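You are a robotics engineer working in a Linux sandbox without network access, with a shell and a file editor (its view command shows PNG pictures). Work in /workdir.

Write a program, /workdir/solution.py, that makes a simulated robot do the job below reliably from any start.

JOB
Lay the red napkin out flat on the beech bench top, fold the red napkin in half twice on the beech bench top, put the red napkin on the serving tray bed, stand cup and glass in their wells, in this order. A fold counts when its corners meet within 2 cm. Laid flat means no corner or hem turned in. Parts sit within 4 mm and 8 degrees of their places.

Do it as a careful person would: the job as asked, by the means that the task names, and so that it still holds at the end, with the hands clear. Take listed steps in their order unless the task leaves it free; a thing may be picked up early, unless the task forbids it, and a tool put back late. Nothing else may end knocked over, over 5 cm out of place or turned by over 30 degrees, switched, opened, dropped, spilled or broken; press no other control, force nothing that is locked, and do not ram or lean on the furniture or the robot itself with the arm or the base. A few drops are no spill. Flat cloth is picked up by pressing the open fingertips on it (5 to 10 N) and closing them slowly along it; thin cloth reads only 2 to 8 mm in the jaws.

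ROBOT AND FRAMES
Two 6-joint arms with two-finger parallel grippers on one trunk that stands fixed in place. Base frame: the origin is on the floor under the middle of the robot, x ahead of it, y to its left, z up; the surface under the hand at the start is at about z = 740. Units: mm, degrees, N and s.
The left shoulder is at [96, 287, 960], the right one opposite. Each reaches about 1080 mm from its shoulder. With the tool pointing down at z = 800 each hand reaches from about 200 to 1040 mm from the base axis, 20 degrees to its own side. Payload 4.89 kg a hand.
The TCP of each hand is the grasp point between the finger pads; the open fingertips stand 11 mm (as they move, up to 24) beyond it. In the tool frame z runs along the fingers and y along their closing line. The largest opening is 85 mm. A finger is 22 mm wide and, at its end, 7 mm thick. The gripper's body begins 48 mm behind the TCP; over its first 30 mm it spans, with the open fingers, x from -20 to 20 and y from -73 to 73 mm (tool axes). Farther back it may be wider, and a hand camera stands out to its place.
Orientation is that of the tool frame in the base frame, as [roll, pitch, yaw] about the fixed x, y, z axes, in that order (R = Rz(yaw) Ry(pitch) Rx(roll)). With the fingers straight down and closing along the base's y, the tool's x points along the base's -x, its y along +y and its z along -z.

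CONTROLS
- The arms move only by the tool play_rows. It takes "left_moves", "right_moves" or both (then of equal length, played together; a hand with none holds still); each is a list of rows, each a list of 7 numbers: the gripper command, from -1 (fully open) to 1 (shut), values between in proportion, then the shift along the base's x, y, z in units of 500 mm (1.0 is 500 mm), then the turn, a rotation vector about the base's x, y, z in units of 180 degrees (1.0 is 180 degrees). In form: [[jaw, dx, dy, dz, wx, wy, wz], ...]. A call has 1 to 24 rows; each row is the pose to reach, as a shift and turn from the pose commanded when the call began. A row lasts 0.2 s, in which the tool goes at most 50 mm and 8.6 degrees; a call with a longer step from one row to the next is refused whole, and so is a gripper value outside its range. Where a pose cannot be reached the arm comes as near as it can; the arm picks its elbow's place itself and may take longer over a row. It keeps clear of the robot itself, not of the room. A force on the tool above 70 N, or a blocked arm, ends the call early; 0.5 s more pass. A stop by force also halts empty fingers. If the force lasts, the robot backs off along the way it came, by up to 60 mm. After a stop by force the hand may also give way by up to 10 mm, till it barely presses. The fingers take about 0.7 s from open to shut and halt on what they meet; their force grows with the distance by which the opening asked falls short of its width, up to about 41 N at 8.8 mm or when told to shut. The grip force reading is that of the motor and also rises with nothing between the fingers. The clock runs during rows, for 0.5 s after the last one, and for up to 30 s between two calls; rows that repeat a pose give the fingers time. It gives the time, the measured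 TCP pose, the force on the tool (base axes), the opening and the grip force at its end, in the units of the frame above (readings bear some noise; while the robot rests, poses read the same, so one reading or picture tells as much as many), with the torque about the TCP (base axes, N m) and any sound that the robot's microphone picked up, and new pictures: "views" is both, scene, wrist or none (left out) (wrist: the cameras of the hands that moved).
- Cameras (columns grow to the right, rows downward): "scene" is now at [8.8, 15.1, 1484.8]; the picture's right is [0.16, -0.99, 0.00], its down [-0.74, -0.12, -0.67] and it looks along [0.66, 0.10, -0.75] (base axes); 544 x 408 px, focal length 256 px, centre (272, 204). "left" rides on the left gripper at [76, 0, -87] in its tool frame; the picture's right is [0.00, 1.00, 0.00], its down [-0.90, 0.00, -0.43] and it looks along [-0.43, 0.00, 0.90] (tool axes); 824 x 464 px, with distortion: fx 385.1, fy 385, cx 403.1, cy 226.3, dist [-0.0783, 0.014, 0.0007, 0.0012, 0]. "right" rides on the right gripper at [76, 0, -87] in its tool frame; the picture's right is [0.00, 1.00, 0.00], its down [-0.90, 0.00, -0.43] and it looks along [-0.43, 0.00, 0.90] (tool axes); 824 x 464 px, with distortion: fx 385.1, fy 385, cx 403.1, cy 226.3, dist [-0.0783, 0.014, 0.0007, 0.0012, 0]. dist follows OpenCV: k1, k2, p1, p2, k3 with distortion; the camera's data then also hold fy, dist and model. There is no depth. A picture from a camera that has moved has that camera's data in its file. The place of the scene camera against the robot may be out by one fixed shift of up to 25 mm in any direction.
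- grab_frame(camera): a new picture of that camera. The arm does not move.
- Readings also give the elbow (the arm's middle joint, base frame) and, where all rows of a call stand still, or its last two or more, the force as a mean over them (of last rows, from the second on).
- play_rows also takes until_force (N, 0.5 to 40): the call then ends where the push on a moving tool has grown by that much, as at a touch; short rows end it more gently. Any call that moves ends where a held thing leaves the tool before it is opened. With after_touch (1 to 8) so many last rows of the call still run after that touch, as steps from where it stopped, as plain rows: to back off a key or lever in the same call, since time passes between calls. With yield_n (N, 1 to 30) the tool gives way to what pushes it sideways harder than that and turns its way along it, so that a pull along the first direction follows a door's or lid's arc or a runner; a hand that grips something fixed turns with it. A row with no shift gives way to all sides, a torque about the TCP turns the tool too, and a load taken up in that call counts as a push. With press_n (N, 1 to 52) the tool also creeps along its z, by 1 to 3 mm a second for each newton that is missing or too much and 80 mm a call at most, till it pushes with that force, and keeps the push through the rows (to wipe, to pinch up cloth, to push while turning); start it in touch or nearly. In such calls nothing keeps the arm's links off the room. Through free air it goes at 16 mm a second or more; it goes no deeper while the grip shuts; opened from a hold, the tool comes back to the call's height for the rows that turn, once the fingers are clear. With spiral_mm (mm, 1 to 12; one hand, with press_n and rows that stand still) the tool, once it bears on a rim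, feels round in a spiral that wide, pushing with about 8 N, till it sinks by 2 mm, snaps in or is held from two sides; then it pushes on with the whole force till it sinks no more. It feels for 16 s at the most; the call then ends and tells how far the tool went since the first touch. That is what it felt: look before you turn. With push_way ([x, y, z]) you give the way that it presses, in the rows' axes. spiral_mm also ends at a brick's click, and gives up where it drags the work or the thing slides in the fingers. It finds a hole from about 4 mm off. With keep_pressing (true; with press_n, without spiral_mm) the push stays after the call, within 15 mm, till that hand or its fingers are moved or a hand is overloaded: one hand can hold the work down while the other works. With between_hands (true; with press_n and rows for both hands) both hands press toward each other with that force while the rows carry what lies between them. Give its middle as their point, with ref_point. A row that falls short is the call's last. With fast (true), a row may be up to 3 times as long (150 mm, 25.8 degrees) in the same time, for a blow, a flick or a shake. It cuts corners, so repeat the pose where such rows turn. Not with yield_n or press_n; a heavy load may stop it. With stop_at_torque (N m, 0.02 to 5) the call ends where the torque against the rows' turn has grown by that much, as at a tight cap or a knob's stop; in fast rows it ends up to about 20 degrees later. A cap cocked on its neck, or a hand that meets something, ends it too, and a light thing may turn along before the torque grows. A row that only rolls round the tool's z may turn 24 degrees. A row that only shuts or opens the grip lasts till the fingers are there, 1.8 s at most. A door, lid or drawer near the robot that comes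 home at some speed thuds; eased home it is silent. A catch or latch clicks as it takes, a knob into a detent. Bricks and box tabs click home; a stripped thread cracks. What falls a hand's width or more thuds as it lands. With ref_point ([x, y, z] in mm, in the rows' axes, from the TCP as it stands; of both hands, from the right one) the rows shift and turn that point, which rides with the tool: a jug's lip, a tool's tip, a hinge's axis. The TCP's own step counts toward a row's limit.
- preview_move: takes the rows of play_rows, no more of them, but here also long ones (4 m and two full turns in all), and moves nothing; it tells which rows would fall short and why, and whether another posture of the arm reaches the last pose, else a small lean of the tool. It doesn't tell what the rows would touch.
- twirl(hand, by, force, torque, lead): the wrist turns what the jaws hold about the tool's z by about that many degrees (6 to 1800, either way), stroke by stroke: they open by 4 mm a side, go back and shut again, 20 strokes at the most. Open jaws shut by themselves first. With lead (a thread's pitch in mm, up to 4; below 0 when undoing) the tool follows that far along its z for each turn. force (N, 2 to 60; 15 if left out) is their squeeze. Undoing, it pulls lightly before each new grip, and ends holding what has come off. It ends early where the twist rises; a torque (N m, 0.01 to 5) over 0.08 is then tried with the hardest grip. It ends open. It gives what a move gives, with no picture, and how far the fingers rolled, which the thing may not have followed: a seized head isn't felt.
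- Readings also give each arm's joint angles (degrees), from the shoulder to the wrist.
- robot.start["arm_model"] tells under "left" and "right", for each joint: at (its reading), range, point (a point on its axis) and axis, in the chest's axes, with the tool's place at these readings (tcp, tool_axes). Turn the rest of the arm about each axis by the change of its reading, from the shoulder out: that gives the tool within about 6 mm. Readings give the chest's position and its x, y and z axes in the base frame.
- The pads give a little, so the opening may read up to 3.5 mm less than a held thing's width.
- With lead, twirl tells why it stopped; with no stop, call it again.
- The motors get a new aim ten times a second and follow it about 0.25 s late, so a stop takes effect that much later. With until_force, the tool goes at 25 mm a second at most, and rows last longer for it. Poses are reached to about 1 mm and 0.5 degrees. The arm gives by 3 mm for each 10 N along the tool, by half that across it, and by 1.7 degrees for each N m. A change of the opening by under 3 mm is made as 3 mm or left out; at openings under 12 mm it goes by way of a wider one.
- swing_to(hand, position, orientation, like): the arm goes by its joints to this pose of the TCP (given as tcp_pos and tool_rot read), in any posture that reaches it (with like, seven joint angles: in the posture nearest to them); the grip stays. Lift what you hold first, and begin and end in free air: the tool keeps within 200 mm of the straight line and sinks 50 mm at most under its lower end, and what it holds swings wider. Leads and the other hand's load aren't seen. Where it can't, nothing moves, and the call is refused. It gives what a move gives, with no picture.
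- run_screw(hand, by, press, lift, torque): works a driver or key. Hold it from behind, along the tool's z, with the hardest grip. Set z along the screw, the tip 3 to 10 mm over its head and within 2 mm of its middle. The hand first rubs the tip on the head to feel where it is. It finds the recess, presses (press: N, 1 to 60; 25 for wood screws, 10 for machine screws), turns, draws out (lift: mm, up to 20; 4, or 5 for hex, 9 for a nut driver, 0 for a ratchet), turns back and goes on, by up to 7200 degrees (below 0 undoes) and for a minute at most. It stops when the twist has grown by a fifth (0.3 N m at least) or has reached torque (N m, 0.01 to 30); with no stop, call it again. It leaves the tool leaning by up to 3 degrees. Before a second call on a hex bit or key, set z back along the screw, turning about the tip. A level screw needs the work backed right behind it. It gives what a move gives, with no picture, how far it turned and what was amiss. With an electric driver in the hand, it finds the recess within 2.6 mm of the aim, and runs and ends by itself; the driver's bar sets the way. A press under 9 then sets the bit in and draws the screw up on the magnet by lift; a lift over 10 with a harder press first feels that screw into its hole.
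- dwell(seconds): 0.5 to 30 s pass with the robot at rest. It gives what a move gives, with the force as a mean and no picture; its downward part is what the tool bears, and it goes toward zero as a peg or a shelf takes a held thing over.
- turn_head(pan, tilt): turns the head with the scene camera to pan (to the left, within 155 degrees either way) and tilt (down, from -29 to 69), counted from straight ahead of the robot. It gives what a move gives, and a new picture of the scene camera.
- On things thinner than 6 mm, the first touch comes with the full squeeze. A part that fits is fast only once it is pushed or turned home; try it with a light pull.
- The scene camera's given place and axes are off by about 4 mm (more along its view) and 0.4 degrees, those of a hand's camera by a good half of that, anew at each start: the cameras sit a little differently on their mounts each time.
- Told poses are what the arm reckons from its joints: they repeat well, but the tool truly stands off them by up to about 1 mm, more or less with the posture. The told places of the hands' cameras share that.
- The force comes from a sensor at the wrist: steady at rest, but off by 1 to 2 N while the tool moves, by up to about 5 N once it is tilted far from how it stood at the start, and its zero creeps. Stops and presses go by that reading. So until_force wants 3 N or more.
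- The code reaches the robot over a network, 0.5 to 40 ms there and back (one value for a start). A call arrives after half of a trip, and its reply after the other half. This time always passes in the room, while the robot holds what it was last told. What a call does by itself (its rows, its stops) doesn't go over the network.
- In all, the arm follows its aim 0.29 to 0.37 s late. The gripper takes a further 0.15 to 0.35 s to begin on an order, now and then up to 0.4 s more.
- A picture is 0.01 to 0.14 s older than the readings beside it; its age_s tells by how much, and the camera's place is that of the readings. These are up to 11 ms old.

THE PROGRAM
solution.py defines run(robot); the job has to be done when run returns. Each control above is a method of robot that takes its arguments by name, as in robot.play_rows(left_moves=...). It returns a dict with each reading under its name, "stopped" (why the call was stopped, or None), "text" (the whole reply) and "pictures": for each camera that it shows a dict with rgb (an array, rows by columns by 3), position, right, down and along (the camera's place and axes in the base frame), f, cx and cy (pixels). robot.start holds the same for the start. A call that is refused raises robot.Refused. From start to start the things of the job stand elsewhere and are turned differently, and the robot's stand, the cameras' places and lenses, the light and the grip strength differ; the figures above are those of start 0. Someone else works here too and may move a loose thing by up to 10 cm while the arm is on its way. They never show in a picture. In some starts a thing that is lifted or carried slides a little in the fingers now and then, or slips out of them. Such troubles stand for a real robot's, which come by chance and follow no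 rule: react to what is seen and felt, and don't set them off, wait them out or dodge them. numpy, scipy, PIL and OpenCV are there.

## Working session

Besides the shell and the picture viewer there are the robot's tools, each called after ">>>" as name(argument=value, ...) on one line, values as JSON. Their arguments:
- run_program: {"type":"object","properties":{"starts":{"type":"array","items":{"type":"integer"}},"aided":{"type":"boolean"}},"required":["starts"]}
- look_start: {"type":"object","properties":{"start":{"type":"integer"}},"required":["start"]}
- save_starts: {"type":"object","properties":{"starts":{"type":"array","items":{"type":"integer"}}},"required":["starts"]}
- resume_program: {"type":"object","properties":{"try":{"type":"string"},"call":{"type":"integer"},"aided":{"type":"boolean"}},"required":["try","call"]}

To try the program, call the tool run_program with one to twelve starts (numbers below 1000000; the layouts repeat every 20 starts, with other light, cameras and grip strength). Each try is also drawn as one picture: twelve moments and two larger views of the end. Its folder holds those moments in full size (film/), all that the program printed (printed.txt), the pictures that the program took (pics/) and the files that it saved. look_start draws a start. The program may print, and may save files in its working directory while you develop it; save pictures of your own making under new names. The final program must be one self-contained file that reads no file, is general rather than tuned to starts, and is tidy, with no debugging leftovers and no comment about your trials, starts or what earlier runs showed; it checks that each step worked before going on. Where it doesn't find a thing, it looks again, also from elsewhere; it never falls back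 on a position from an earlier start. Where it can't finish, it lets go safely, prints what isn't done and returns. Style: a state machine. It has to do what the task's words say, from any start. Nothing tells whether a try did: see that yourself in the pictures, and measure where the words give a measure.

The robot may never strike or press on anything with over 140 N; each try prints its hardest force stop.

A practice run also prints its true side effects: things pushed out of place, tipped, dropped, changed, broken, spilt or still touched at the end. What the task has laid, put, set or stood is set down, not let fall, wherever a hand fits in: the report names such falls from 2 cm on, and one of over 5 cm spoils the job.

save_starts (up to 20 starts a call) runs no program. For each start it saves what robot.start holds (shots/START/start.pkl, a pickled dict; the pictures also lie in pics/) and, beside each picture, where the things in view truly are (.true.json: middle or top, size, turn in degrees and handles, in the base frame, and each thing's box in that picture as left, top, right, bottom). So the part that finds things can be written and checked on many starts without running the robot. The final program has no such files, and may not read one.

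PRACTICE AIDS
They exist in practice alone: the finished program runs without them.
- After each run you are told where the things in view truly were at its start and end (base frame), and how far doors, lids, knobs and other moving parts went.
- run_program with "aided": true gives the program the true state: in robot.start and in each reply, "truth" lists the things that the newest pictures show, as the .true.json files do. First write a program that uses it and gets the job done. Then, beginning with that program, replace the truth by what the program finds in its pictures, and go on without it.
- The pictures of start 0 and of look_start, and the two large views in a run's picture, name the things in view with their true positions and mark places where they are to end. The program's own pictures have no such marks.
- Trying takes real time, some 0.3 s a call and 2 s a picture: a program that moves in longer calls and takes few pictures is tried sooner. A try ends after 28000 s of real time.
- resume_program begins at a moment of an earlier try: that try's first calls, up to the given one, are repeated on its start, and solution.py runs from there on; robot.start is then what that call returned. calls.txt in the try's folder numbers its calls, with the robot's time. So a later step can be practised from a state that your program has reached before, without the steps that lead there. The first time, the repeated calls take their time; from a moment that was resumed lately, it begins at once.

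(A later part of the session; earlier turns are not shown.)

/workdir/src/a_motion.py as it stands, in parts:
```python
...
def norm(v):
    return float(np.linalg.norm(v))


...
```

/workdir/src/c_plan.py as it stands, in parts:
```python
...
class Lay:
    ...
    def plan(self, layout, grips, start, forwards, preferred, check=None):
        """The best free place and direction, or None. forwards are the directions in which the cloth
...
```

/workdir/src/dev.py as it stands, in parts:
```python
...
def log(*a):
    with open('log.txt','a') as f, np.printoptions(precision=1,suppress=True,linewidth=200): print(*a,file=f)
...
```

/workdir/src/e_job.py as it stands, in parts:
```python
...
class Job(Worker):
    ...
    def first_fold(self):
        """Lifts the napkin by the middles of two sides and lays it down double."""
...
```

View /workdir/dev/m.png

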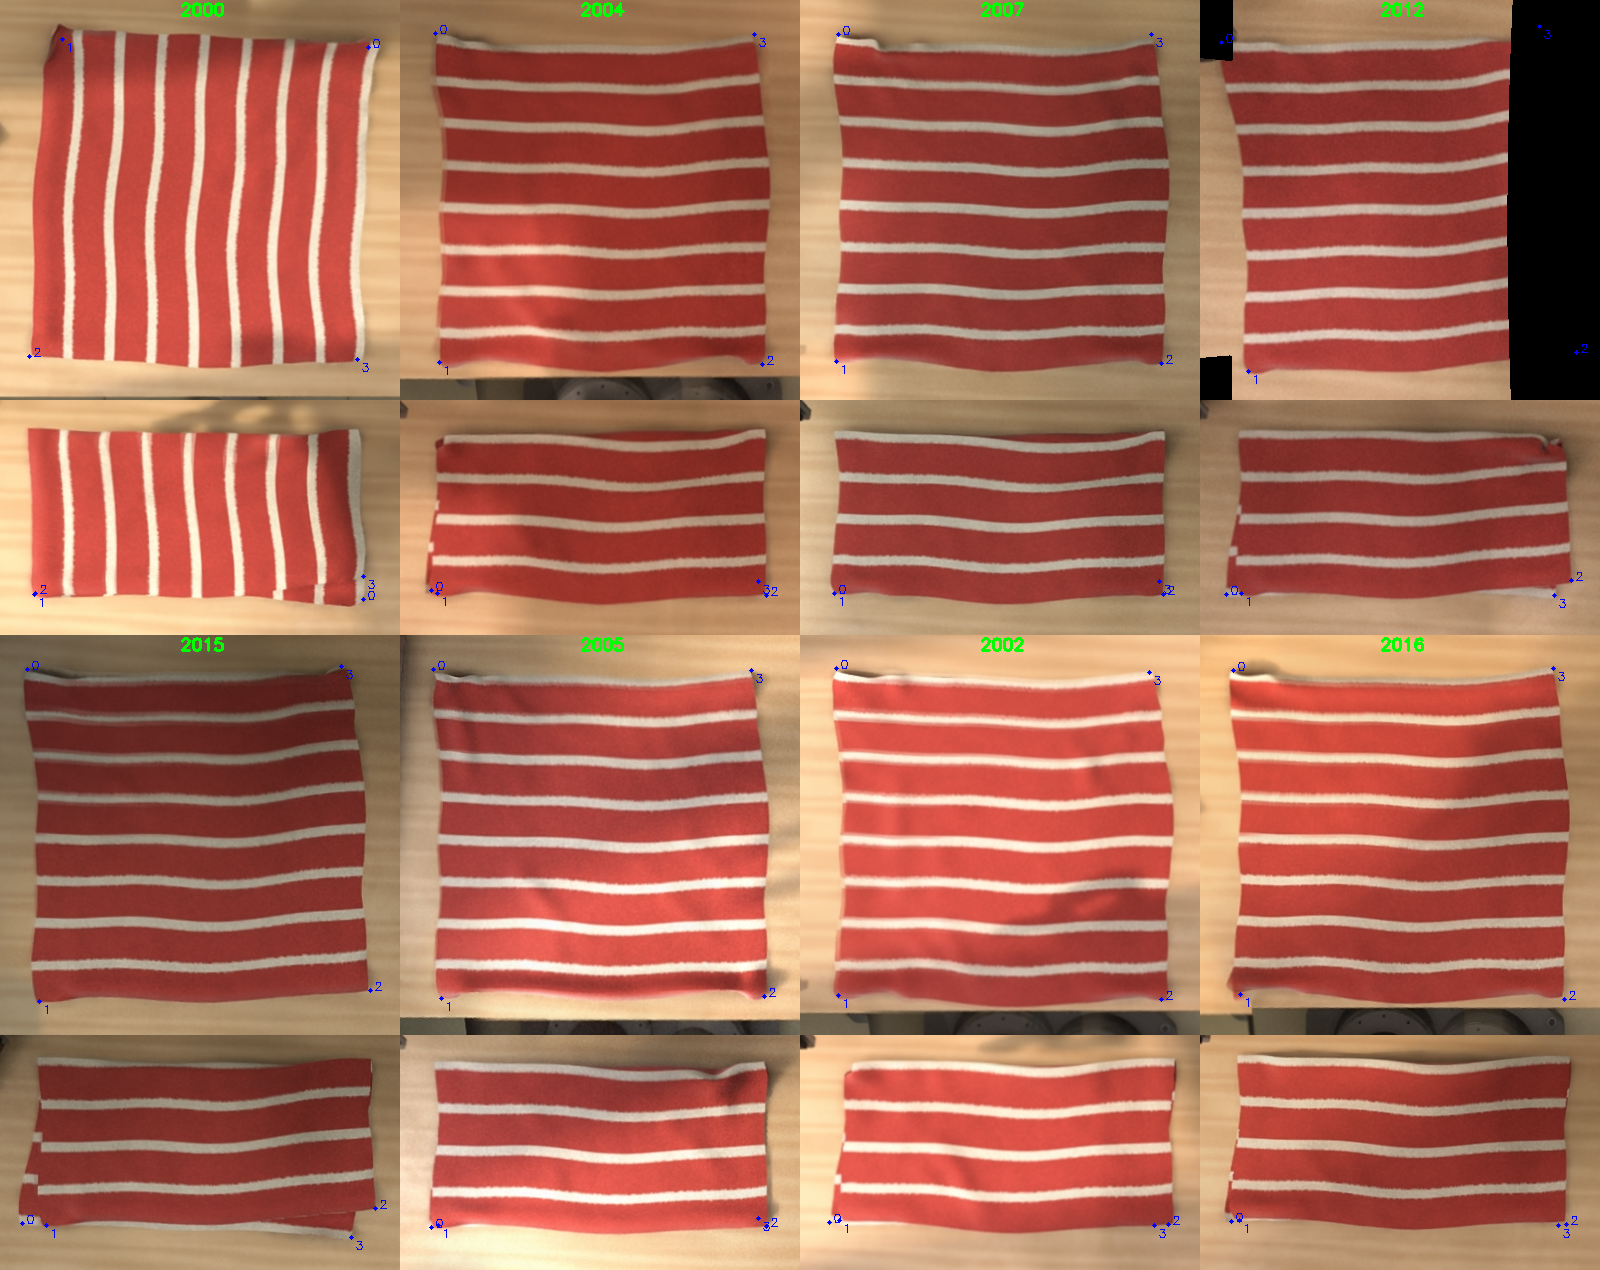

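```bash
cd /workdir/dev; cat > fc.py <<'E'
# fc.py run: F1 aim against the true midpoints, and resulting errors (near half minus far half)
import sys,glob,re,numpy as np
from numpy import array
np.set_printoptions(precision=1,suppress=True,linewidth=200)
for run in sys.argv[1:]:
  for d in sorted(glob.glob(f'/workdir/runs/{run}_start*'),key=lambda d:int(d.split('start')[1])):
    txt=open(d+'/log.txt').read()
    for m in re.finditer(r"corners (\[\[[^\n]*\]\])\nT inspected[^\n]*\n== first_fold[^\n]*\nF1 plan[^\n]*?(\{'left.*?\})\nT flat t \S+ (\[\[.*?\]\]).*?pinched([^\n]*)\nT pinch1 t \S+ (\[\[.*?\]\]).*?T hang t \S+ (\[\[.*?\]\]).*?T FOLD1 t \S+ (\[\[.*?\]\])",txt,re.S):
        q,g,fl,gp,p1,hg,f1=m.groups(); q,fl,p1,hg,f1=[np.array(eval(x),float) for x in (q,fl,p1,hg,f1)]; g=eval(g); out=[]
        for h in ('left','right'):
            p=g[h][:2]; k=np.argmin([np.linalg.norm((fl[k,:2]+fl[(k+1)%4,:2])/2-p) for k in range(4)]); a,b=sorted((k,(k+1)%4),key=lambda i:fl[i,0])
            u=(fl[b]-fl[a])[:2]; u/=np.linalg.norm(u); off=(p-(fl[a,:2]+fl[b,:2])/2)@u
            out.append(f"{h[0]} {a}{b} aim {off:4.1f} drawn {(p1[a]-fl[a])[:2]@u:3.0f} {(fl[b]-p1[b])[:2]@u:3.0f} hang dz {hg[a,2]-hg[b,2]:3.0f} dy {hg[a,1]-hg[b,1]:3.0f} F1 {(f1[a]-f1[b]).astype(int)}")
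        print(d[-4:],*out,re.findall(r'gap ([\d.]+)',gp),sep=' | ')
E
python3 fc.py 101 102
```

```text
art5 | l 10 aim  2.8 drawn  18  16 hang dz  -4 dy  -7 F1 [-1 -8  2] | r 23 aim  1.5 drawn  17  15 hang dz   1 dy -11 F1 [ 1 -8  0] | ['2.4', '2.4']
2000 | l 21 aim  3.5 drawn  19  15 hang dz  -3 dy  14 F1 [ 1 -1  3] | r 30 aim  0.9 drawn  26   2 hang dz  24 dy   3 F1 [25  0 -2] | ['2.0', '2.0']
2002 | l 10 aim -3.1 drawn  16  19 hang dz   0 dy -10 F1 [  2 -11  -3] | r 23 aim  0.9 drawn  16  16 hang dz   0 dy -18 F1 [  2 -15   0] | ['2.4', '2.4']
2003 | l 10 aim -3.0 drawn  14  17 hang dz   2 dy  -6 F1 [ 1 -9  0] | r 23 aim  0.8 drawn  17  17 hang dz  -1 dy -13 F1 [  2 -11  -1] | ['1.9', '2.4']
2004 | l 10 aim -0.3 drawn  16  18 hang dz  -4 dy  -6 F1 [-3 -6 -3] | r 23 aim  1.8 drawn  26  16 hang dz -11 dy -14 F1 [-15  -9  -3] | ['2.4', '2.4']
2005 | l 10 aim  2.7 drawn  18  16 hang dz  -1 dy  -4 F1 [ 2 -7  1] | r 23 aim  2.2 drawn  16  31 hang dz  -9 dy -12 F1 [-8 -9 -2] | ['2.0', '2.0']
2006 | l 10 aim  3.6 drawn  20  14 hang dz   0 dy -16 F1 [  3 -16   2] | r 23 aim  1.3 drawn  18  15 hang dz   1 dy -19 F1 [  0 -13   0] | ['2.1', '2.1']
2007 | l 10 aim  1.6 drawn  16  16 hang dz  -1 dy   3 F1 [0 0 1] | r 23 aim  2.3 drawn  26  15 hang dz -10 dy -10 F1 [-14  -5  -2] | ['2.4', '2.0']
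2009 | l 10 aim -0.8 drawn  15  17 hang dz   0 dy -10 F1 [ -2 -12  -4] | r 23 aim -1.6 drawn  16  16 hang dz  -2 dy -18 F1 [  1 -15  -1] | ['2.8', '2.5']
2012 | l 10 aim  4.4 drawn  21   8 hang dz   2 dy -15 F1 [  1 -16  -3] | r 23 aim -5.6 drawn  20  21 hang dz   8 dy -18 F1 [ 16 -18  -4] | ['2.4', '2.0']
2013 | l 10 aim -1.7 drawn  16  19 hang dz  -3 dy  -5 F1 [-2 -8 -2] | r 23 aim  0.9 drawn  15  15 hang dz  -1 dy -13 F1 [  1 -12  -1] | ['2.9', '1.9']
2015 | l 10 aim -2.0 drawn  17  18 hang dz  -1 dy -30 F1 [ -3 -26   3] | r 23 aim -6.0 drawn  21   8 hang dz  33 dy -28 F1 [ 32 -26  -8] | ['2.4', '2.4']
2016 | l 10 aim  1.4 drawn  16  15 hang dz   0 dy -10 F1 [ 1 -9 -4] | r 23 aim  2.8 drawn  18  16 hang dz   0 dy -12 F1 [ 2 -9  0] | ['2.2', '2.2']
```

```bash
cd /workdir/runs; for d in 06[0-9]_start* 07[2-9]_start* 08[0-9]_start* 09[0-7]_start*; do [ -f $d/log.txt ] || continue; python3 - $d <<'E'
import sys,re
d=sys.argv[1]; t=open(d+'/log.txt').read(); m=re.match(r'variant (.*)',t)
v={k:x for k,x in eval(m.group(1)).items() if k not in('layout','mount','vessels','line','spine','limit','setbacks','at','stop')} if m else {}
gaps=[ '/'.join(g for g in re.findall(r'gap ([\d.]+)',l) if float(g)<20) for l in t.split('\n') if l.startswith('pinched')]
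last=[(l.split()[1],' '.join(l.split('pairs')[1].strip(' []').split())) for l in t.split('\n') if l.startswith('T ') and 'pairs' in l]
print(d[:3],d[9:],str(v)[:110],gaps[-4:],last[-1:] )
E
done 2>&1 | cut -c1-230 | awk 'NR<=400' | grep -v '^071' | tail -60
```

```text
060 4 {'side': 42, 'inset': 12, 'op': 40, 'close': 'across'} ['3.0/4.8'] []
061 4 {'side': 42, 'inset': 24, 'op': 44, 'close': 'across'} ['1.9/7.0'] []
062 4 {'side': 13, 'inset': 13, 'op': 38, 'close': 'diag'} ['1.9/0.0'] []
063 4 {'side': 36, 'inset': 14, 'op': 40, 'close': 'along'} ['4.8/1.5'] []
064 4 {} ['1.9/1.9', '2.2/4.1'] []
065 4 {} [] []
066 4 {'t2': 0} [] []
067 4 {'op2': 64, 'inh': 30} [] []
068 4 {} ['6.3/3.3'] []
069 4 {'t2': 0} ['6.3/4.4'] []
072 0 {'first': ['LL', 'FL'], 'shake': 1} ['2.0/2.9', '2.0/2.4', '2.0/2.0', '2.4/2.4'] [('hang', '324.2 344.3 484.2')]
072 1 {'first': ['R', 'LL'], 'shake': 1} ['3.2/2.4', '2.0/2.0', '2.0/2.0', '4.0/2.8'] [('FOLD2', '11.5 20.3 36.5')]
072 10 {'first': ['O', 'FL'], 'taut': 335} ['4.7/2.9', '2.3/2.1', '9.9/2.1', '1.6/2.9'] [('inspected', '347. 347.2 500.')]
072 11 {'first': ['O', 'FL'], 'taut': 335} ['2.3/3.5', '2.3/2.3', '2.3/2.3', '2.0/2.0'] [('hang', '12.1 15.2 361.4')]
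072 2 {'first': ['O', 'FL'], 'shake': 1} ['2.4/2.0', '2.8/2.0', '2.0/2.0', '3.6/3.2'] [('hang', '18.7 32.2 53.1')]
072 3 {'first': ['R', 'LL']} ['3.1/2.3', '2.0/2.7', '2.0/2.3', '2.7/2.0'] [('hang', '291.1 331.7 474.5')]
072 4 {'first': ['O', 'FL'], 'taut': 335, 'shake': 1} ['4.1/1.9', '2.2/1.9', '3.7/1.9', '3.3/3.7'] [('FOLD2', '8.1 12.8 25.5')]
072 5 {'first': ['LL', 'FL']} ['11.1/4.5', '2.7/3.3', '2.1/2.1', '4.5/2.7'] [('FOLD2', '4.6 19.1 47.3')]
072 6 {'first': ['FR', 'R'], 'shake': 1} ['2.5/1.9', '1.9/3.1', '1.9/2.5', '2.8/1.9'] [('hang', '316.7 322.4 493.7')]
072 7 {'first': ['LL', 'FL'], 'shake': 1} ['1.9/1.9', '1.9/2.9', '2.4/2.4', '1.9/2.9'] [('hang', '328.4 330.5 489.2')]
072 8 {'first': ['FR', 'R']} ['2.3/2.3', '2.1/2.1', '2.1/3.1', '2.1/2.1'] [('hang', '19. 27.9 355.')]
072 9 {'first': ['FR', 'R'], 'shake': 1} ['2.4/1.9', '1.9/2.4', '1.9/2.4', '1.9/2.4'] [('inspected', '318.2 338.5 483.3')]
073 5 {'steps': 4} [] []
074 5 {'op': 81, 'f': 10} [] []
075 5 {'op': 52, 'f': 8} [] []
076 5 {'lean': [22, 0], 'f': 8, 'op': 81} [] []
077 5 {'op': 84, 'gather': [[84, 48]], 'f': 6, 'cs': 9} [] []
078 5 {'op': 81, 'f': 28, 'cs': 10} [] []
079 5 {'op': 84, 'f': 6, 'free': 4, 'cs': 9} [] []
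080 5 {'op': 84, 'gather': [[84, 48]], 'f': 6, 'cs': 9} [] []
081 5 {'op': 84, 'gather': [[84, 40]], 'f': 6, 'cs': 9, 'free': 4, 'inh': 28} [] []
082 5 {} [] []
083 5 {'d': 10, 'g1': 24, 'free': 4, 'dz': -20} [] []
084 5 {} ['9.6/2.1'] [('hang', '25.6 38.7 365.7')]
085 5 {'r': {}, 'l': {}} [] []
086 5 {'r': {'kind': 'edge'}, 'l': {'kind': 'edge', 'op': 56, 'to': 26, 'follow': 1, 'side': 8}} [] []
087 5 {'cols': 4, 'r': {'to': 12, 'op': 56}, 'l': {'to': 12, 'D': 42, 'op': 64}} [] []
088 5 {'cols': 4, 'r': {'kind': 'edge', 'to': 12, 'op': 64, 'side': 14}, 'l': {'kind': 'edge', 'op': 72, 'to': 12, ' [] []
089 5 {} [] []
090 5 {} [] []
091 5 {} [] []
092 5 {} ['2.7/2.7'] []
093 5 {} ['2.4/2.4'] []
094 5 {'cols': 5} ['2.4/2.1'] []
095 5 {'cols': 4} ['3.3/2.1'] []
096 5 {'cols': 4, 'yc': -50} ['3.3/2.1'] []
097 5 {'iron': 12} ['2.4/2.4', '2.1', '12.0/2.1', '7.2'] [('FOLD2', '5.9 18.9 29.3')]
```

```bash
cd /workdir/runs; for n in $(seq -w 025 059); do for d in ${n}_start*; do [ -f $d/log.txt ] || continue; python3 - $d <<'E'
import sys,re
d=sys.argv[1]; t=open(d+'/log.txt').read(); m=re.match(r'variant (.*)',t)
v={k:x for k,x in eval(m.group(1)).items() if k not in('layout','mount','vessels','line','spine','limit','setbacks','at','stop')} if m else {}
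if v:
  gaps=[ '/'.join(g for g in re.findall(r'gap ([\d.]+)',l) if float(g)<20) for l in t.split('\n') if l.startswith('pinched')]
  last=[(l.split()[1],' '.join(l.split('pairs')[1].strip(' []').split())) for l in t.split('\n') if l.startswith('T ') and 'pairs' in l]
  print(d[:3],d[9:],str(v)[:90],gaps[-2:],last[-1:] )
E
done; done 2>&1 | cut -c1-200 | wc -l; ls -t ../src/x_*.py | head -50 | tr '\n' ' '
```

```text
53
../src/x_go.py ../src/x_pv.py ../src/x_v.py ../src/x_z.py ../src/x_u.py ../src/x_y.py ../src/x_w.py ../src/x_t.py ../src/x_s.py ../src/x_q.py ../src/x_o.py ../src/x_n.py ../src/x_k.py ../src/x_k2.py ../src/x_k1.py ../src/x_e6.py ../src/x_r.py ../src/x_e5.py ../src/x_e4.py ../src/x_h.py ../src/x_e3.py ../src/x_e2.py ../src/x_e1.py ../src/x_i1.py ../src/x_base.py ../src/x_m1.py ../src/x_c1.py ../src/x_g3.py ../src/x_z1.py ../src/x_g2.py ../src/x_f6.py ../src/x_common.py ../src/x_g1.py ../src/x_f5.py ../src/x_f4.py ../src/x_f3.py ../src/x_f2.py ../src/x_s1.py ../src/x_p2.py ../src/x_p1.py ../src/x_f1.py 
```

```bash
cd /workdir; wc src/*.py; cat build.sh; cat src/dev.py; cat src/e_job.py
```

```text
   350   1905  14653 src/a_motion.py
   421   2514  21622 src/b_vision.py
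   390   2885  22650 src/c_plan.py
   383   2567  22417 src/d_skills.py
    34    122   1771 src/dev.py
   450   2230  23120 src/e_job.py
    52    148   2623 src/x_base.py
    21     60   1288 src/x_c1.py
    34    130   2432 src/x_common.py
     5     11    212 src/x_e1.py
    27     80   1779 src/x_e2.py
     6     12    401 src/x_e3.py
    13     43    997 src/x_e4.py
     8     20    415 src/x_e5.py
    12     42    760 src/x_e6.py
    17     33    943 src/x_f1.py
    11     22    731 src/x_f2.py
     8     13    454 src/x_f3.py
    19     46   1104 src/x_f4.py
     4      9    266 src/x_f5.py
    18     67   1362 src/x_f6.py
    17     50   1293 src/x_g1.py
    16     40   1123 src/x_g2.py
    15     32    796 src/x_g3.py
    10     31    670 src/x_go.py
    44    168   2550 src/x_h.py
    17     36    782 src/x_i1.py
    42    165   3712 src/x_k.py
     2      8    108 src/x_k1.py
     2      5     68 src/x_k2.py
    36     73   2040 src/x_m1.py
    39    144   2619 src/x_n.py
    36    115   2363 src/x_o.py
    15     33    835 src/x_p1.py
    15     35    881 src/x_p2.py
    21     63   1130 src/x_pv.py
    54    196   3569 src/x_q.py
    58    174   3417 src/x_r.py
    67    253   4455 src/x_s.py
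    21     64   1229 src/x_s1.py
    46    161   4036 src/x_t.py
    26     89   1602 src/x_u.py
    35    138   2602 src/x_v.py
    45    192   4430 src/x_w.py
    20     65   1696 src/x_y.py
    51    243   4998 src/x_z.py
    21     85   1757 src/x_z1.py
  3054  15617 176761 total
#!/bin/sh
cd /workdir/src
if [ "$1" = final ]; then cat head.py a_motion.py b_vision.py c_plan.py d_skills.py e_job.py | grep -v '#dev$' > ../solution.py
else cat a_motion.py dev.py b_vision.py c_plan.py d_skills.py e_job.py $1 > ../solution.py; fi
python3 -m py_compile ../solution.py
import os, json, time
V={}
def log(*a):
    with open('log.txt','a') as f, np.printoptions(precision=1,suppress=True,linewidth=200): print(*a,file=f)
def variant():
    d='/workdir/dev/q'
    for f in sorted(os.listdir(d)):
        if f.endswith('.todo'):
            try: os.rename(f'{d}/{f}',f'{d}/{f}.done')
            except OSError: continue
            v=json.load(open(f'{d}/{f}.done')); log('variant',v); return v
    return {}
def thing(H,name='red napkin'):
    tr=H.reading.get('truth')
    if tr is None: return None
    if isinstance(tr,dict): tr=tr['things']
    for t in tr:
        if t['name']==name: return t
def show(H,tag):
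    L=H.reading
    log(tag,'t',L['time_s'],*[f"| {h[0]} {H.pose(h).round(1).tolist()} F{L[h+'_force']} gap {L[h+'_finger_gap']} ff {L[h+'_finger_force']}" for h in HANDS])
def truth(H,tag,fresh=True):
    if 'truth' not in H.reading: return
    if fresh: H.call('grab_frame',camera='scene')
    n=thing(H)
    if not n: log('T',tag,None); return
    oc=np.array(n['own_corners']); D=cdist(oc,oc)
    log('T',tag,'t',H.reading['time_s'],oc.astype(int).tolist(),'open',n['lies_open'],'top',n['top_z'],'pairs',np.sort(D[np.triu_indices(4,1)])[[0,1,5]].round(1))
    return oc
def _key(J): return '/workdir/dev/mounts/'+'_'.join(str(round(float(x),2)) for x in list(J.hands.robot.start['left_tcp_pos'])+list(J.hands.robot.start['pictures']['left']['position'])+[J.hands.robot.start['pictures']['left']['f']])+'.json'
def remember(J): json.dump({h:m.tolist() for h,m in J.hands.mounting.items()},open(_key(J),'w'))
def recall(J):
    if V.get('recall') and not J.calibrated and os.path.exists(_key(J)):
        J.hands.mounting={h:np.array(m) for h,m in json.load(open(_key(J))).items()}; J.calibrated=set(HANDS); log('recalled')


# ------------------------------------------------------------------ the state machine

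class Job(Worker):
    """Each state is a method that does one step and returns the next state."""
    MOST_SETBACKS, MOST_STEPS, MOST_SECONDS = 14, 120, 2400

    def __init__(self, robot):
        super().__init__(robot)
        self.calibrated = set()
        self.surveys = self.picks = self.relays = self.mends = self.folds = self.nudges = 0
        self.swept = self.napkin_served = False
        self.cloth = self.quad = self.strip = self.strip_goal = None
        self.closed_corner = heading(0)

    def run(self, state):
        setbacks = 0
        for _ in range(self.MOST_STEPS):
            log('==', state.__name__, self.hands.reading['time_s'])  #dev
            if state.__name__ == V.get('stop') or self.hands.reading['time_s'] > V.get('limit', 2000) or setbacks > V.get('setbacks', 99): break  #dev
            try:
                state = state()
            except Setback as setback:
                print(f"{state.__name__}: {setback}")
                log('SETBACK', setback)  #dev
                setbacks += 1
                if isinstance(setback, Missed) and self.misses < 3:
                    state = state if any(self.hands.holding.values()) else self.look_at_napkin
                else:
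                    state = self.recover
            if state is None or setbacks > self.MOST_SETBACKS or self.hands.reading["time_s"] > self.MOST_SECONDS:
                break
        self.finish()

    def finish(self):
        try:
            self.let_go()
            self.hands.travel(Hands.REST)
        except Setback as setback:
            print(f"finish: {setback}")
        undone = [what for what, done in (
            ("fold the napkin twice", self.folds == 2), ("put the napkin on the tray", self.napkin_served),
            ("stand the cup in its well", self.cup.served), ("stand the glass in its well", self.glass.served))
            if not done]
        print("Not done: " + "; ".join(undone) if undone else "Done.")

    def recover(self):
        if "napkin" in self.hands.holding.values() and self.folds < 2:
            self.folds = 0
        self.misses = 0
        self.let_go()
        return self.survey

    def survey(self):
        """Looks over the whole bench with both hands, each time from other places, and finds everything on it."""
        hands, pictures = self.hands, []
        ahead, *sides = ((0, 450, -170), (30, 350, -230), (-20, 410, -100))[self.surveys % 3]
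        self.surveys += 1
        for x, back in ((510 + ahead, 25), (630 + ahead, 0)):
            hands.travel({h: looking_down((x, y), 480, 0, back) for h, y in zip(HANDS, sides)})
            pictures += [hands.picture(h) for h in HANDS]
        bench = self.layout.bench if self.layout else Bench(pictures)
        Arm.walls = bench.high
        self.layout = Layout(bench, Tray.find(pictures, bench), (self.cup, self.glass))
        self.cloth = Cloth(pictures, bench, bench.grid(3.0))
        self.napkin_xy = self.cloth.centre
        grid = bench.grid(1.5)
        points = grid.points()
        allowed = ((bench.depth(points) > 15) * (self.cloth.grid.sample(np.float32(self.cloth.mask), points) < 0.5)
                   * np.where(self.layout.tray.distance(points) < 0, 0.7, 1.0))
        for vessel in (self.cup, self.glass):
            if vessel.xy is None:
                vessel.xy = vessel.search(pictures, grid, allowed)
                if vessel.xy is None:
                    raise Setback(f"the {vessel.name} was not found")
                vessel.parked = False
                vessel.floor = 0.0 if self.layout.tray.distance(vessel.xy) > 0 else 10.0
            allowed *= np.linalg.norm(points - vessel.xy, axis=-1) > 45
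        log('layout', bench.low, bench.high, self.layout.tray.centre, self.layout.tray.yaw, self.cup.xy, self.glass.xy, self.napkin_xy, self.layout.workplace())  #dev
        return self.prepare

    def prepare(self):
        """Calibrates each hand's camera once, and then goes on with whatever is still to do."""
        glass = self.glass
        recall(self)  #dev
        if "left" not in self.calibrated:
            try:
                self.locate_tray()
            except Setback:
                self.layout.tray = Tray(self.layout.tray.centre, self.layout.tray.yaw + 180)
                self.locate_tray()
            self.calibrate("left", self.layout.tray.at(glass.well), Tray.HEIGHT, glass.trace_well)
            self.calibrated.add("left")
        if "right" not in self.calibrated:
            near, glass.xy = glass.xy, None
            glass.xy = self.calibrate("right", near, glass.height, glass.trace)
            self.calibrated.add("right")
            remember(self)  #dev
        if self.napkin_served:
            return self.serve_vessel
        return self.clear_workplace

    def clear_workplace(self):
        """Stands the cup and the glass aside, where the left hand can fetch them later."""
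        layout = self.layout
        self.page = PageTurn(plan_folds(Layout(layout.bench, layout.tray, ()))[1], layout.bench.low[0])
        in_the_way = [v for v in layout.vessels if not v.parked and (
            v.floor > 0 or norm(v.xy - layout.workplace()) < 480 or self.page.room(v.xy, v.height) < 55)]
        for vessel in sorted(in_the_way, key=lambda v: norm(v.xy - Arm.base_of("left")[:2])):
            self.locate(vessel)
            for hand in HANDS:
                way = self.parking_way(hand, vessel, self.cloth)
                if way is not None:
                    self.move_vessel(hand, vessel, way, 0.0)
                    vessel.parked = hand == "left"
                    return self.clear_workplace
        if in_the_way:
            raise Setback("no way to stand the cup and the glass aside")
        return self.look_at_napkin

    def look_at_napkin(self):
        if self.folds == 2 and self.layout.tray.distance(self.napkin_xy) < -40:
            return self.check_served
        return (self.inspect, self.check_first_fold, self.check_second_fold)[self.folds]

    # --- laying the napkin flat

    def inspect(self):
        """Decides from the napkin's outline whether it lies flat, and else how to get it so."""
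        self.folds = 0
        self.cloth = self.see_napkin()
        quad = self.quad = Quad(self.cloth)
        share, shortest, bluntest = quad.area / NAPKIN ** 2, quad.sides.min(), quad.bluntness.max()
        log('quad share', round(share, 3), 'sides', quad.sides, 'diag', quad.diagonals, 'blunt', quad.bluntness, 'dents', quad.dents, 'corners', quad.corners.round().tolist())  #dev
        truth(self.hands, 'inspected')  #dev
        swept, self.swept = self.swept, False
        if share > 0.95 and quad.dents.max() < 24 and self.layout.room(quad.corners).min() > 0:
            slack = min(self.mends, 4)
            if share > 0.98 - 0.004 * slack and shortest > NAPKIN - 18 - 3 * slack and bluntest < 7.5 + slack:
                return self.first_fold
            if bluntest > 7.5 and not swept:
                return self.smooth_corners
            self.mends += 1
        if share > 0.55 and self.relays < 6:
            return self.relay
        self.relays = 0
        return self.open_heap

    def open_heap(self):
        """Lifts the heap by the ends of one of its sides, first that with a loose flap, and lays it down."""
        cloth, tips = self.cloth, self.quad.tips
        flap = cloth.flap() if self.picks == 0 else None
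        a, b = flap or max(zip(tips, np.roll(tips, -1, 0)), key=lambda ends: (
            min(norm(ends[0] - ends[1]), 330) - 100 * unit(np.mean(ends, axis=0) - cloth.centre) @ self.laid_toward))
        if norm(b - a) < (175 if flap else 205):
            return self.draw_out
        along = unit(b - a)
        inward = left_of(along) * np.sign(left_of(along) @ (cloth.centre - a))
        points = [cloth.border(end + way * 24 * along, inward) + 13 * inward for end, way in ((a, 1), (b, -1))]
        if flap:
            points[0] = a - 18 * cloth.outward(a)
        upright = [grips for grips in pairs_of_grips(*points) if max(norm(p[4:]) for p in grips.values()) < 9]
        grips, plan = self.plan_pair(upright[:4], lambda grips: FROM_A_HEAP.plan(
            self.layout, grips, grips, [bearing(inward), bearing(-inward)], [0, 180]))
        if plan is None:
            shift, turn = self.layout.workplace() - cloth.centre, wrap(90 - bearing(along), 180)
            if norm(shift) < 40 and abs(turn) < 20:
                return self.draw_out
            self.slide(cloth.centre + 30 * unit(shift), shift, turn, self.layout.level(cloth.centre), cloth)
            return self.inspect
        log('heap ends', a, b, plan.centre, bearing(plan.forward), bearing(-inward))  #dev
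        self.pinch(grips, 42, expected=cloth)
        self.picks += 1
        self.lay(plan, taut=NAPKIN - 15 if flap else None)
        self.release(HANDS, 46)
        return self.inspect

    def draw_out(self):
        """Lifts a small heap with one hand, a folded one by its open corner, and lays it down at full length."""
        cloth = self.cloth
        tip = cloth.outline[np.argmin(cloth.outline @ self.closed_corner)]
        outward = cloth.outward(tip)
        self.picks += 1
        self.closed_corner = turned(self.closed_corner, 90)
        for h, grip in self.single_grips(tip - 30 * outward, left_of(outward)):
            start = {**Hands.REST, h: at_height(grip, HOVER)}
            plan = FROM_A_TIP.plan(self.layout, {h: grip}, start, None, [90, -90])
            if plan and self.hands.route(start) is not None:
                self.hands.travel(start)
                self.pinch({h: grip}, 40, expected=cloth)
                self.lay(plan)
                self.release([h], 46)
                self.laid_toward = np.zeros(2)
                return self.inspect
        raise Setback("no way to lift the napkin")

    def relay(self):
        """Takes the best hem, rather the one that trailed last, and lays the napkin down afresh, the same side up."""
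        quad = self.quad
        flaws = quad.bluntness + np.roll(quad.bluntness, -1) + quad.dents / 2 + np.abs(quad.sides - NAPKIN) / 3
        flaws -= [20 * left_of(quad.along(k)) @ self.laid_toward for k in range(4)]

        def near_hem_in_reach(centre, forward):
            inward = heading(wrap(bearing(forward), 90))
            options = pairs_of_grips(*[centre - 175 * inward + way * 135 * left_of(inward) for way in (1, -1)])
            return bool(options) and max(norm(p[4:]) for p in options[0].values()) < 9

        for k in np.argsort(flaws):
            options = hem_grips(quad, k, np.roll(np.maximum(quad.bluntness - 4, 0), -k))
            grips, plan = self.plan_pair(options, lambda grips: FROM_A_HEM.plan(
                self.layout, grips, grips, [bearing(quad.along(k)) - 90], [0, 180], near_hem_in_reach))
            if plan:
                log('relay side', k, flaws, plan.centre, bearing(plan.forward))  #dev
                self.pinch(grips, 40, expected=self.cloth)
                self.relays += 1
                self.lay(plan, taut=norm(grips["left"][:2] - grips["right"][:2]) + NAPKIN + 2 - quad.sides[k])
                self.release(HANDS, 40)
                if V.get('iron'):
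                    truth(self.hands, 'unironed')  #dev
                    self.iron()
                return self.inspect
        return self.open_heap

    def smooth_corners(self):
        self.swept = True
        for corner in self.quad.corners[self.quad.bluntness > 7.5]:
            self.sweep(corner, unit(corner - self.quad.centre))
        return self.inspect

    # --- folding

    def first_fold(self):
        """Lifts the napkin by the middles of two sides and lays it down double."""
        hands = self.hands
        doubling, self.strip_goal = plan_folds(self.layout)
        grips, feasible = self.plan_pair(middle_grips(self.quad), doubling.is_feasible)
        if not feasible:
            return self.relay
        log('F1 plan', doubling.hem, self.strip_goal.hand, self.strip_goal.near_open, grips)  #dev
        truth(hands, 'flat')  #dev
        self.pinch(grips, V.get('op1', 40), expected=self.cloth)
        truth(hands, 'pinch1')  #dev
        hands.move(ways_through(doubling.lifting(grips)), step=35.0)
        self.check_cloth_held()
        self.stretch(NAPKIN + 2 - 2 * V.get('in1', 14))
        truth(hands, 'hang')  #dev
        self.napkin_xy, self.laid_toward = doubling.hem + (NAPKIN / 4, 0), heading(0)
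        drawing = doubling.drawing(hands.poses())
        hands.move(ways_through(drawing[:1]), step=30.0)
        hands.move(ways_through(drawing[1:]), step=20.0)
        self.check_cloth_held()
        self.release(HANDS, 30)
        self.folds, self.nudges, self.strip = 1, 0, self.strip_goal
        return self.check_first_fold

    def check_first_fold(self):
        """Layers that are out of line make the strip longer or wider. A good one goes to the bench's edge."""
        edge = self.layout.bench.low[0]
        self.cloth = self.see_napkin(height=380.0, cell=1.0)
        quad = Quad(self.cloth)
        strip = self.strip = Strip.seen(self.strip_goal.hand, quad, edge, self.strip)
        self.page = PageTurn(strip, edge)
        log('fold1 lengths', strip.lengths, 'widths', strip.widths, 'share', round(quad.area / NAPKIN ** 2, 3), 'blunt', quad.bluntness, 'dents', quad.dents, 'corners', strip.corners.round().tolist(), 'overhang', round(self.page.overhang), 'slant', round(bearing(strip.along)))  #dev
        truth(self.hands, 'FOLD1')  #dev
        if (np.abs(strip.lengths - NAPKIN - 4).max() > 22 or np.abs(strip.widths - NAPKIN / 2).max() > 15
                or self.nudges > 4):
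            print("check_first_fold: the corners do not meet")
            return self.inspect
        if self.page.is_feasible():
            return self.take_corner
        self.nudges += 1
        self.push(strip.sliding(self.strip_goal)[0], 76.0, 14.0, expected=self.cloth)
        self.napkin_xy = self.strip_goal.centre
        return self.check_first_fold

    def take_corner(self):
        """Slips one finger under the corner that hangs over the edge, and closes the other on it."""
        hands, page = self.hands, self.page
        hand, approach = page.hand, page.approach()
        hands.travel({hand: approach[0], page.helper: at_height(page.pinch, 100)}, gap=page.GAP)
        self.confirm(page.helper, self.cloth)
        self.nudges += 1
        hands.move({hand: approach[1:2]}, short=True)
        if hands.move({hand: approach[2:]}, step=6.0, short=True, until_force=8):
            self.layout.bench.low[0] -= 4
            hands.move({hand: [shifted(hands.pose(hand), (-6, 0)), page.jaws(55, -20), approach[0]]}, short=True)
            raise Missed("the fingers met the bench's edge")
        hands.picture(hand)  #dev
        hands.play({hand: [page.jaws(0, *step) for step in page.CLOSING]}, {hand: [gap for _, gap in page.CLOSING]})
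        show(hands, 'pinched')  #dev
        if hands.gap(hand) < 1.0:
            hands.move({hand: [page.jaws(0, 5)] * 2 + approach[1::-1]}, gap=page.GAP, short=True)
            raise Missed("the fingers closed on nothing")
        hands.holding[hand] = "napkin"
        truth(hands, 'corner')  #dev
        hands.move({hand: [page.held()[hand]]}, short=True)
        return self.second_fold

    def second_fold(self):
        """Pinches the fold with the other hand and turns the near half over onto the far one."""
        hands, page = self.hands, self.page
        self.pinch({page.helper: page.pinch}, 44, force=6.0)
        truth(hands, 'both')  #dev
        stances = page.turning(hands.poses())
        hands.move(ways_through(stances[:-1]), step=25.0, short=True)
        truth(hands, 'near')  #dev
        hands.picture(page.hand)  #dev
        drift = self.drift_of(page.helper, page.strip.far_open, -page.strip.along, page.strip.across)
        last = {h: shifted(p, drift) for h, p in stances[-1].items()}
        hands.move(ways_through([last]), step=12.0, short=True)
        truth(hands, 'down')  #dev
        show(hands, 'landed')  #dev
        self.check_cloth_held()
        if V.get('pin', 38):
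            pin = page.pin(last)
            self.slip_off({page.helper: last[page.helper]})
            hands.move({page.helper: [at_height(pin, 55)]}, gap=0.0, short=True)
            truth(hands, 'spine')  #dev
            hands.move({page.helper: [at_height(pin, 11)]}, step=15.0, short=True)
            hands.grip([page.helper], [0.0] * 6, press_n=3, keep_pressing=True)
            truth(hands, 'pinned')  #dev
            show(hands, 'pinned')  #dev
            self.slip_off({page.hand: last[page.hand]})
            truth(hands, 'freed')  #dev
            hands.picture(page.helper)  #dev
            hands.move({page.helper: [at_height(pin, HOVER)]}, short=True)
        else:
            self.slip_off(last)
        self.napkin_xy = page.strip.centre + NAPKIN / 4 * page.strip.along
        self.folds, self.nudges, self.closed_corner = 2, 0, unit(page.strip.across - page.strip.along)
        return self.press_corner if V.get('pressc') else self.check_second_fold

    def slip_off(self, poses):
        self.hands.holding.update({h: None for h in poses})
        self.hands.play({h: PageTurn.leaving(p) for h, p in poses.items()},
                        {h: [row[0] for row in PageTurn.OPENING] for h in poses})

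    def drift_of(self, hand, corner, first, second):
        """How far this corner has been dragged since the napkin was last seen whole; nothing if it is hidden."""
        try:
            drift = self.see_corner(hand, corner, first, second) - self.cloth.corner(corner, first, second)
            log('  far corner', corner, self.cloth.corner(corner, first, second))  #dev
        except Setback:
            return np.zeros(2)
        log('  drift', drift)  #dev
        return drift * (norm(drift) < 25)

    def press_corner(self):
        """Presses the open corner down, where its layers tend to stand up."""
        self.see_square(0.0)
        tip = self.quad.tips[np.argmin(self.quad.corners @ self.closed_corner)]
        for h, grip in self.single_grips(tip + 17 * self.closed_corner, self.closed_corner)[:1]:
            self.press({h: grip}, 8.0, 4.0, self.cloth, force=10.0)
            self.hands.move({h: [at_height(grip, HOVER)]}, short=True)
        return self.check_second_fold

    def see_square(self, level):
        """Looks at the folded napkin and tells whether it is a square no larger than its layers in line make it."""
        self.cloth = self.see_napkin(height=360.0, cell=1.0, level=level + 3)
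        quad = self.quad = Quad(self.cloth)
        log('fold2 sides', quad.sides, 'share', round(quad.area / NAPKIN ** 2, 3), 'blunt', quad.bluntness, 'dents', quad.dents, 'corners', quad.corners.round().tolist())  #dev
        truth(self.hands, 'SERVED' if level else 'FOLD2')  #dev
        return np.abs(quad.sides - NAPKIN / 2).max() < V.get('tol', 35)

    def check_second_fold(self):
        if self.see_square(0.0):
            return self.serve_napkin
        print("check_second_fold: the corners do not meet")
        return self.inspect

    # --- serving

    def serve_napkin(self):
        """Draws the folded napkin onto the tray's bed by its closed corner, once that points toward the tray."""
        hands, quad = self.hands, self.quad
        self.locate_tray()
        lead = V.get('lead', -1)
        k = int(np.argmax(lead * quad.corners @ self.closed_corner))
        facing = unit(quad.corner(k) - quad.centre)
        spot = quad.tips[k] - V.get('tin', 22) * facing if lead > 0 else quad.corner(k) - V.get('tin', 32) * facing
        grip, way = plan_tow(self.layout, spot, quad.centre, V.get('most_turn', 130))
        if grip is None:
            centre, direction = tow_start(self.layout, quad.centre, bearing(facing))
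            turn = wrap(direction - bearing(facing))
            log('pre-turn', centre - quad.centre, turn)  #dev
            self.slide(quad.centre, centre - quad.centre, turn, 4.0, self.cloth)
            self.closed_corner = lead * heading(direction)
            return self.check_second_fold
        log('tow', len(way), 'turn', round(way[-1][3] - grip[3]))  #dev
        hands.travel({**Hands.REST, "left": at_height(grip, Hands.TRAVEL_HEIGHT)})
        self.pinch({"left": grip}, V.get("top", 56 if lead > 0 else 76), expected=self.cloth)
        truth(hands, 'towgrip')  #dev
        hands.picture('left')  #dev
        try:
            hands.move({"left": way}, step=25.0)
        finally:
            self.closed_corner = lead * turned(facing, hands.pose("left")[3] - grip[3])
        self.check_cloth_held()
        truth(hands, 'towed')  #dev
        self.release(["left"], V.get('rel', 56))
        if V.get('flat'):
            truth(hands, 'released')  #dev
            hands.picture('left')  #dev
            spot = shifted(way[-1], V.get('flatx', 8) * lead * self.closed_corner)
            hands.move({"left": [at_height(spot, 60)] * 3}, gap=0.0, short=True)
            hands.move({"left": [at_height(spot, 14)]}, step=10.0, short=True)
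            hands.grip(["left"], [0.0] * 7, press_n=V['flat'])
            truth(hands, 'flattened')  #dev
            hands.move({"left": [at_height(spot, HOVER)]}, short=True)
        self.napkin_xy = self.layout.tray.at(Tray.BED)
        return self.check_served

    def check_served(self):
        """The napkin has to lie, still folded, within the bed's rims."""
        if not self.see_square(Tray.FLOOR):
            print("check_served: the napkin has come undone")
            return self.inspect
        tray = self.layout.tray
        beyond = np.abs((self.cloth.outline - tray.at(Tray.BED)) @ tray.axes.T).max() - Tray.BED_HALF
        off = self.cloth.centre - tray.at(Tray.BED); log('served off', off, 'along/left', np.array([off @ self.closed_corner, off @ left_of(self.closed_corner)]), 'turn', round(wrap(cv2.minAreaRect(np.float32(self.cloth.outline))[2] - tray.yaw, 90), 1), 'beyond', round(beyond))  #dev
        if beyond > 2 + 4 * self.nudges:
            self.nudges += 1
            return self.serve_napkin
        self.napkin_served = True
        return self.serve_vessel

    def serve_vessel(self):
        """Stands the cup, and then the glass, in its well."""
        vessel = next((v for v in (self.cup, self.glass) if not v.served), None)
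        if vessel is None:
            return None
        if vessel.floor == 0:
            self.locate_tray()
        well = self.layout.tray.at(vessel.well)
        self.locate(vessel, ["left"])
        way = self.carry_way("left", vessel, well, self.cloth)
        if way is None:
            raise Setback(f"no way to carry the {vessel.name}")
        self.move_vessel("left", vessel, way, Tray.FLOOR)
        self.locate(vessel, ["left"])
        log('vessel off', vessel.xy - well)  #dev
        vessel.served = norm(vessel.xy - well) < 3
        return self.serve_vessel


def run(robot):
    V.update(variant())  #dev
    job = Job(robot)
    job.run(job.survey)
```

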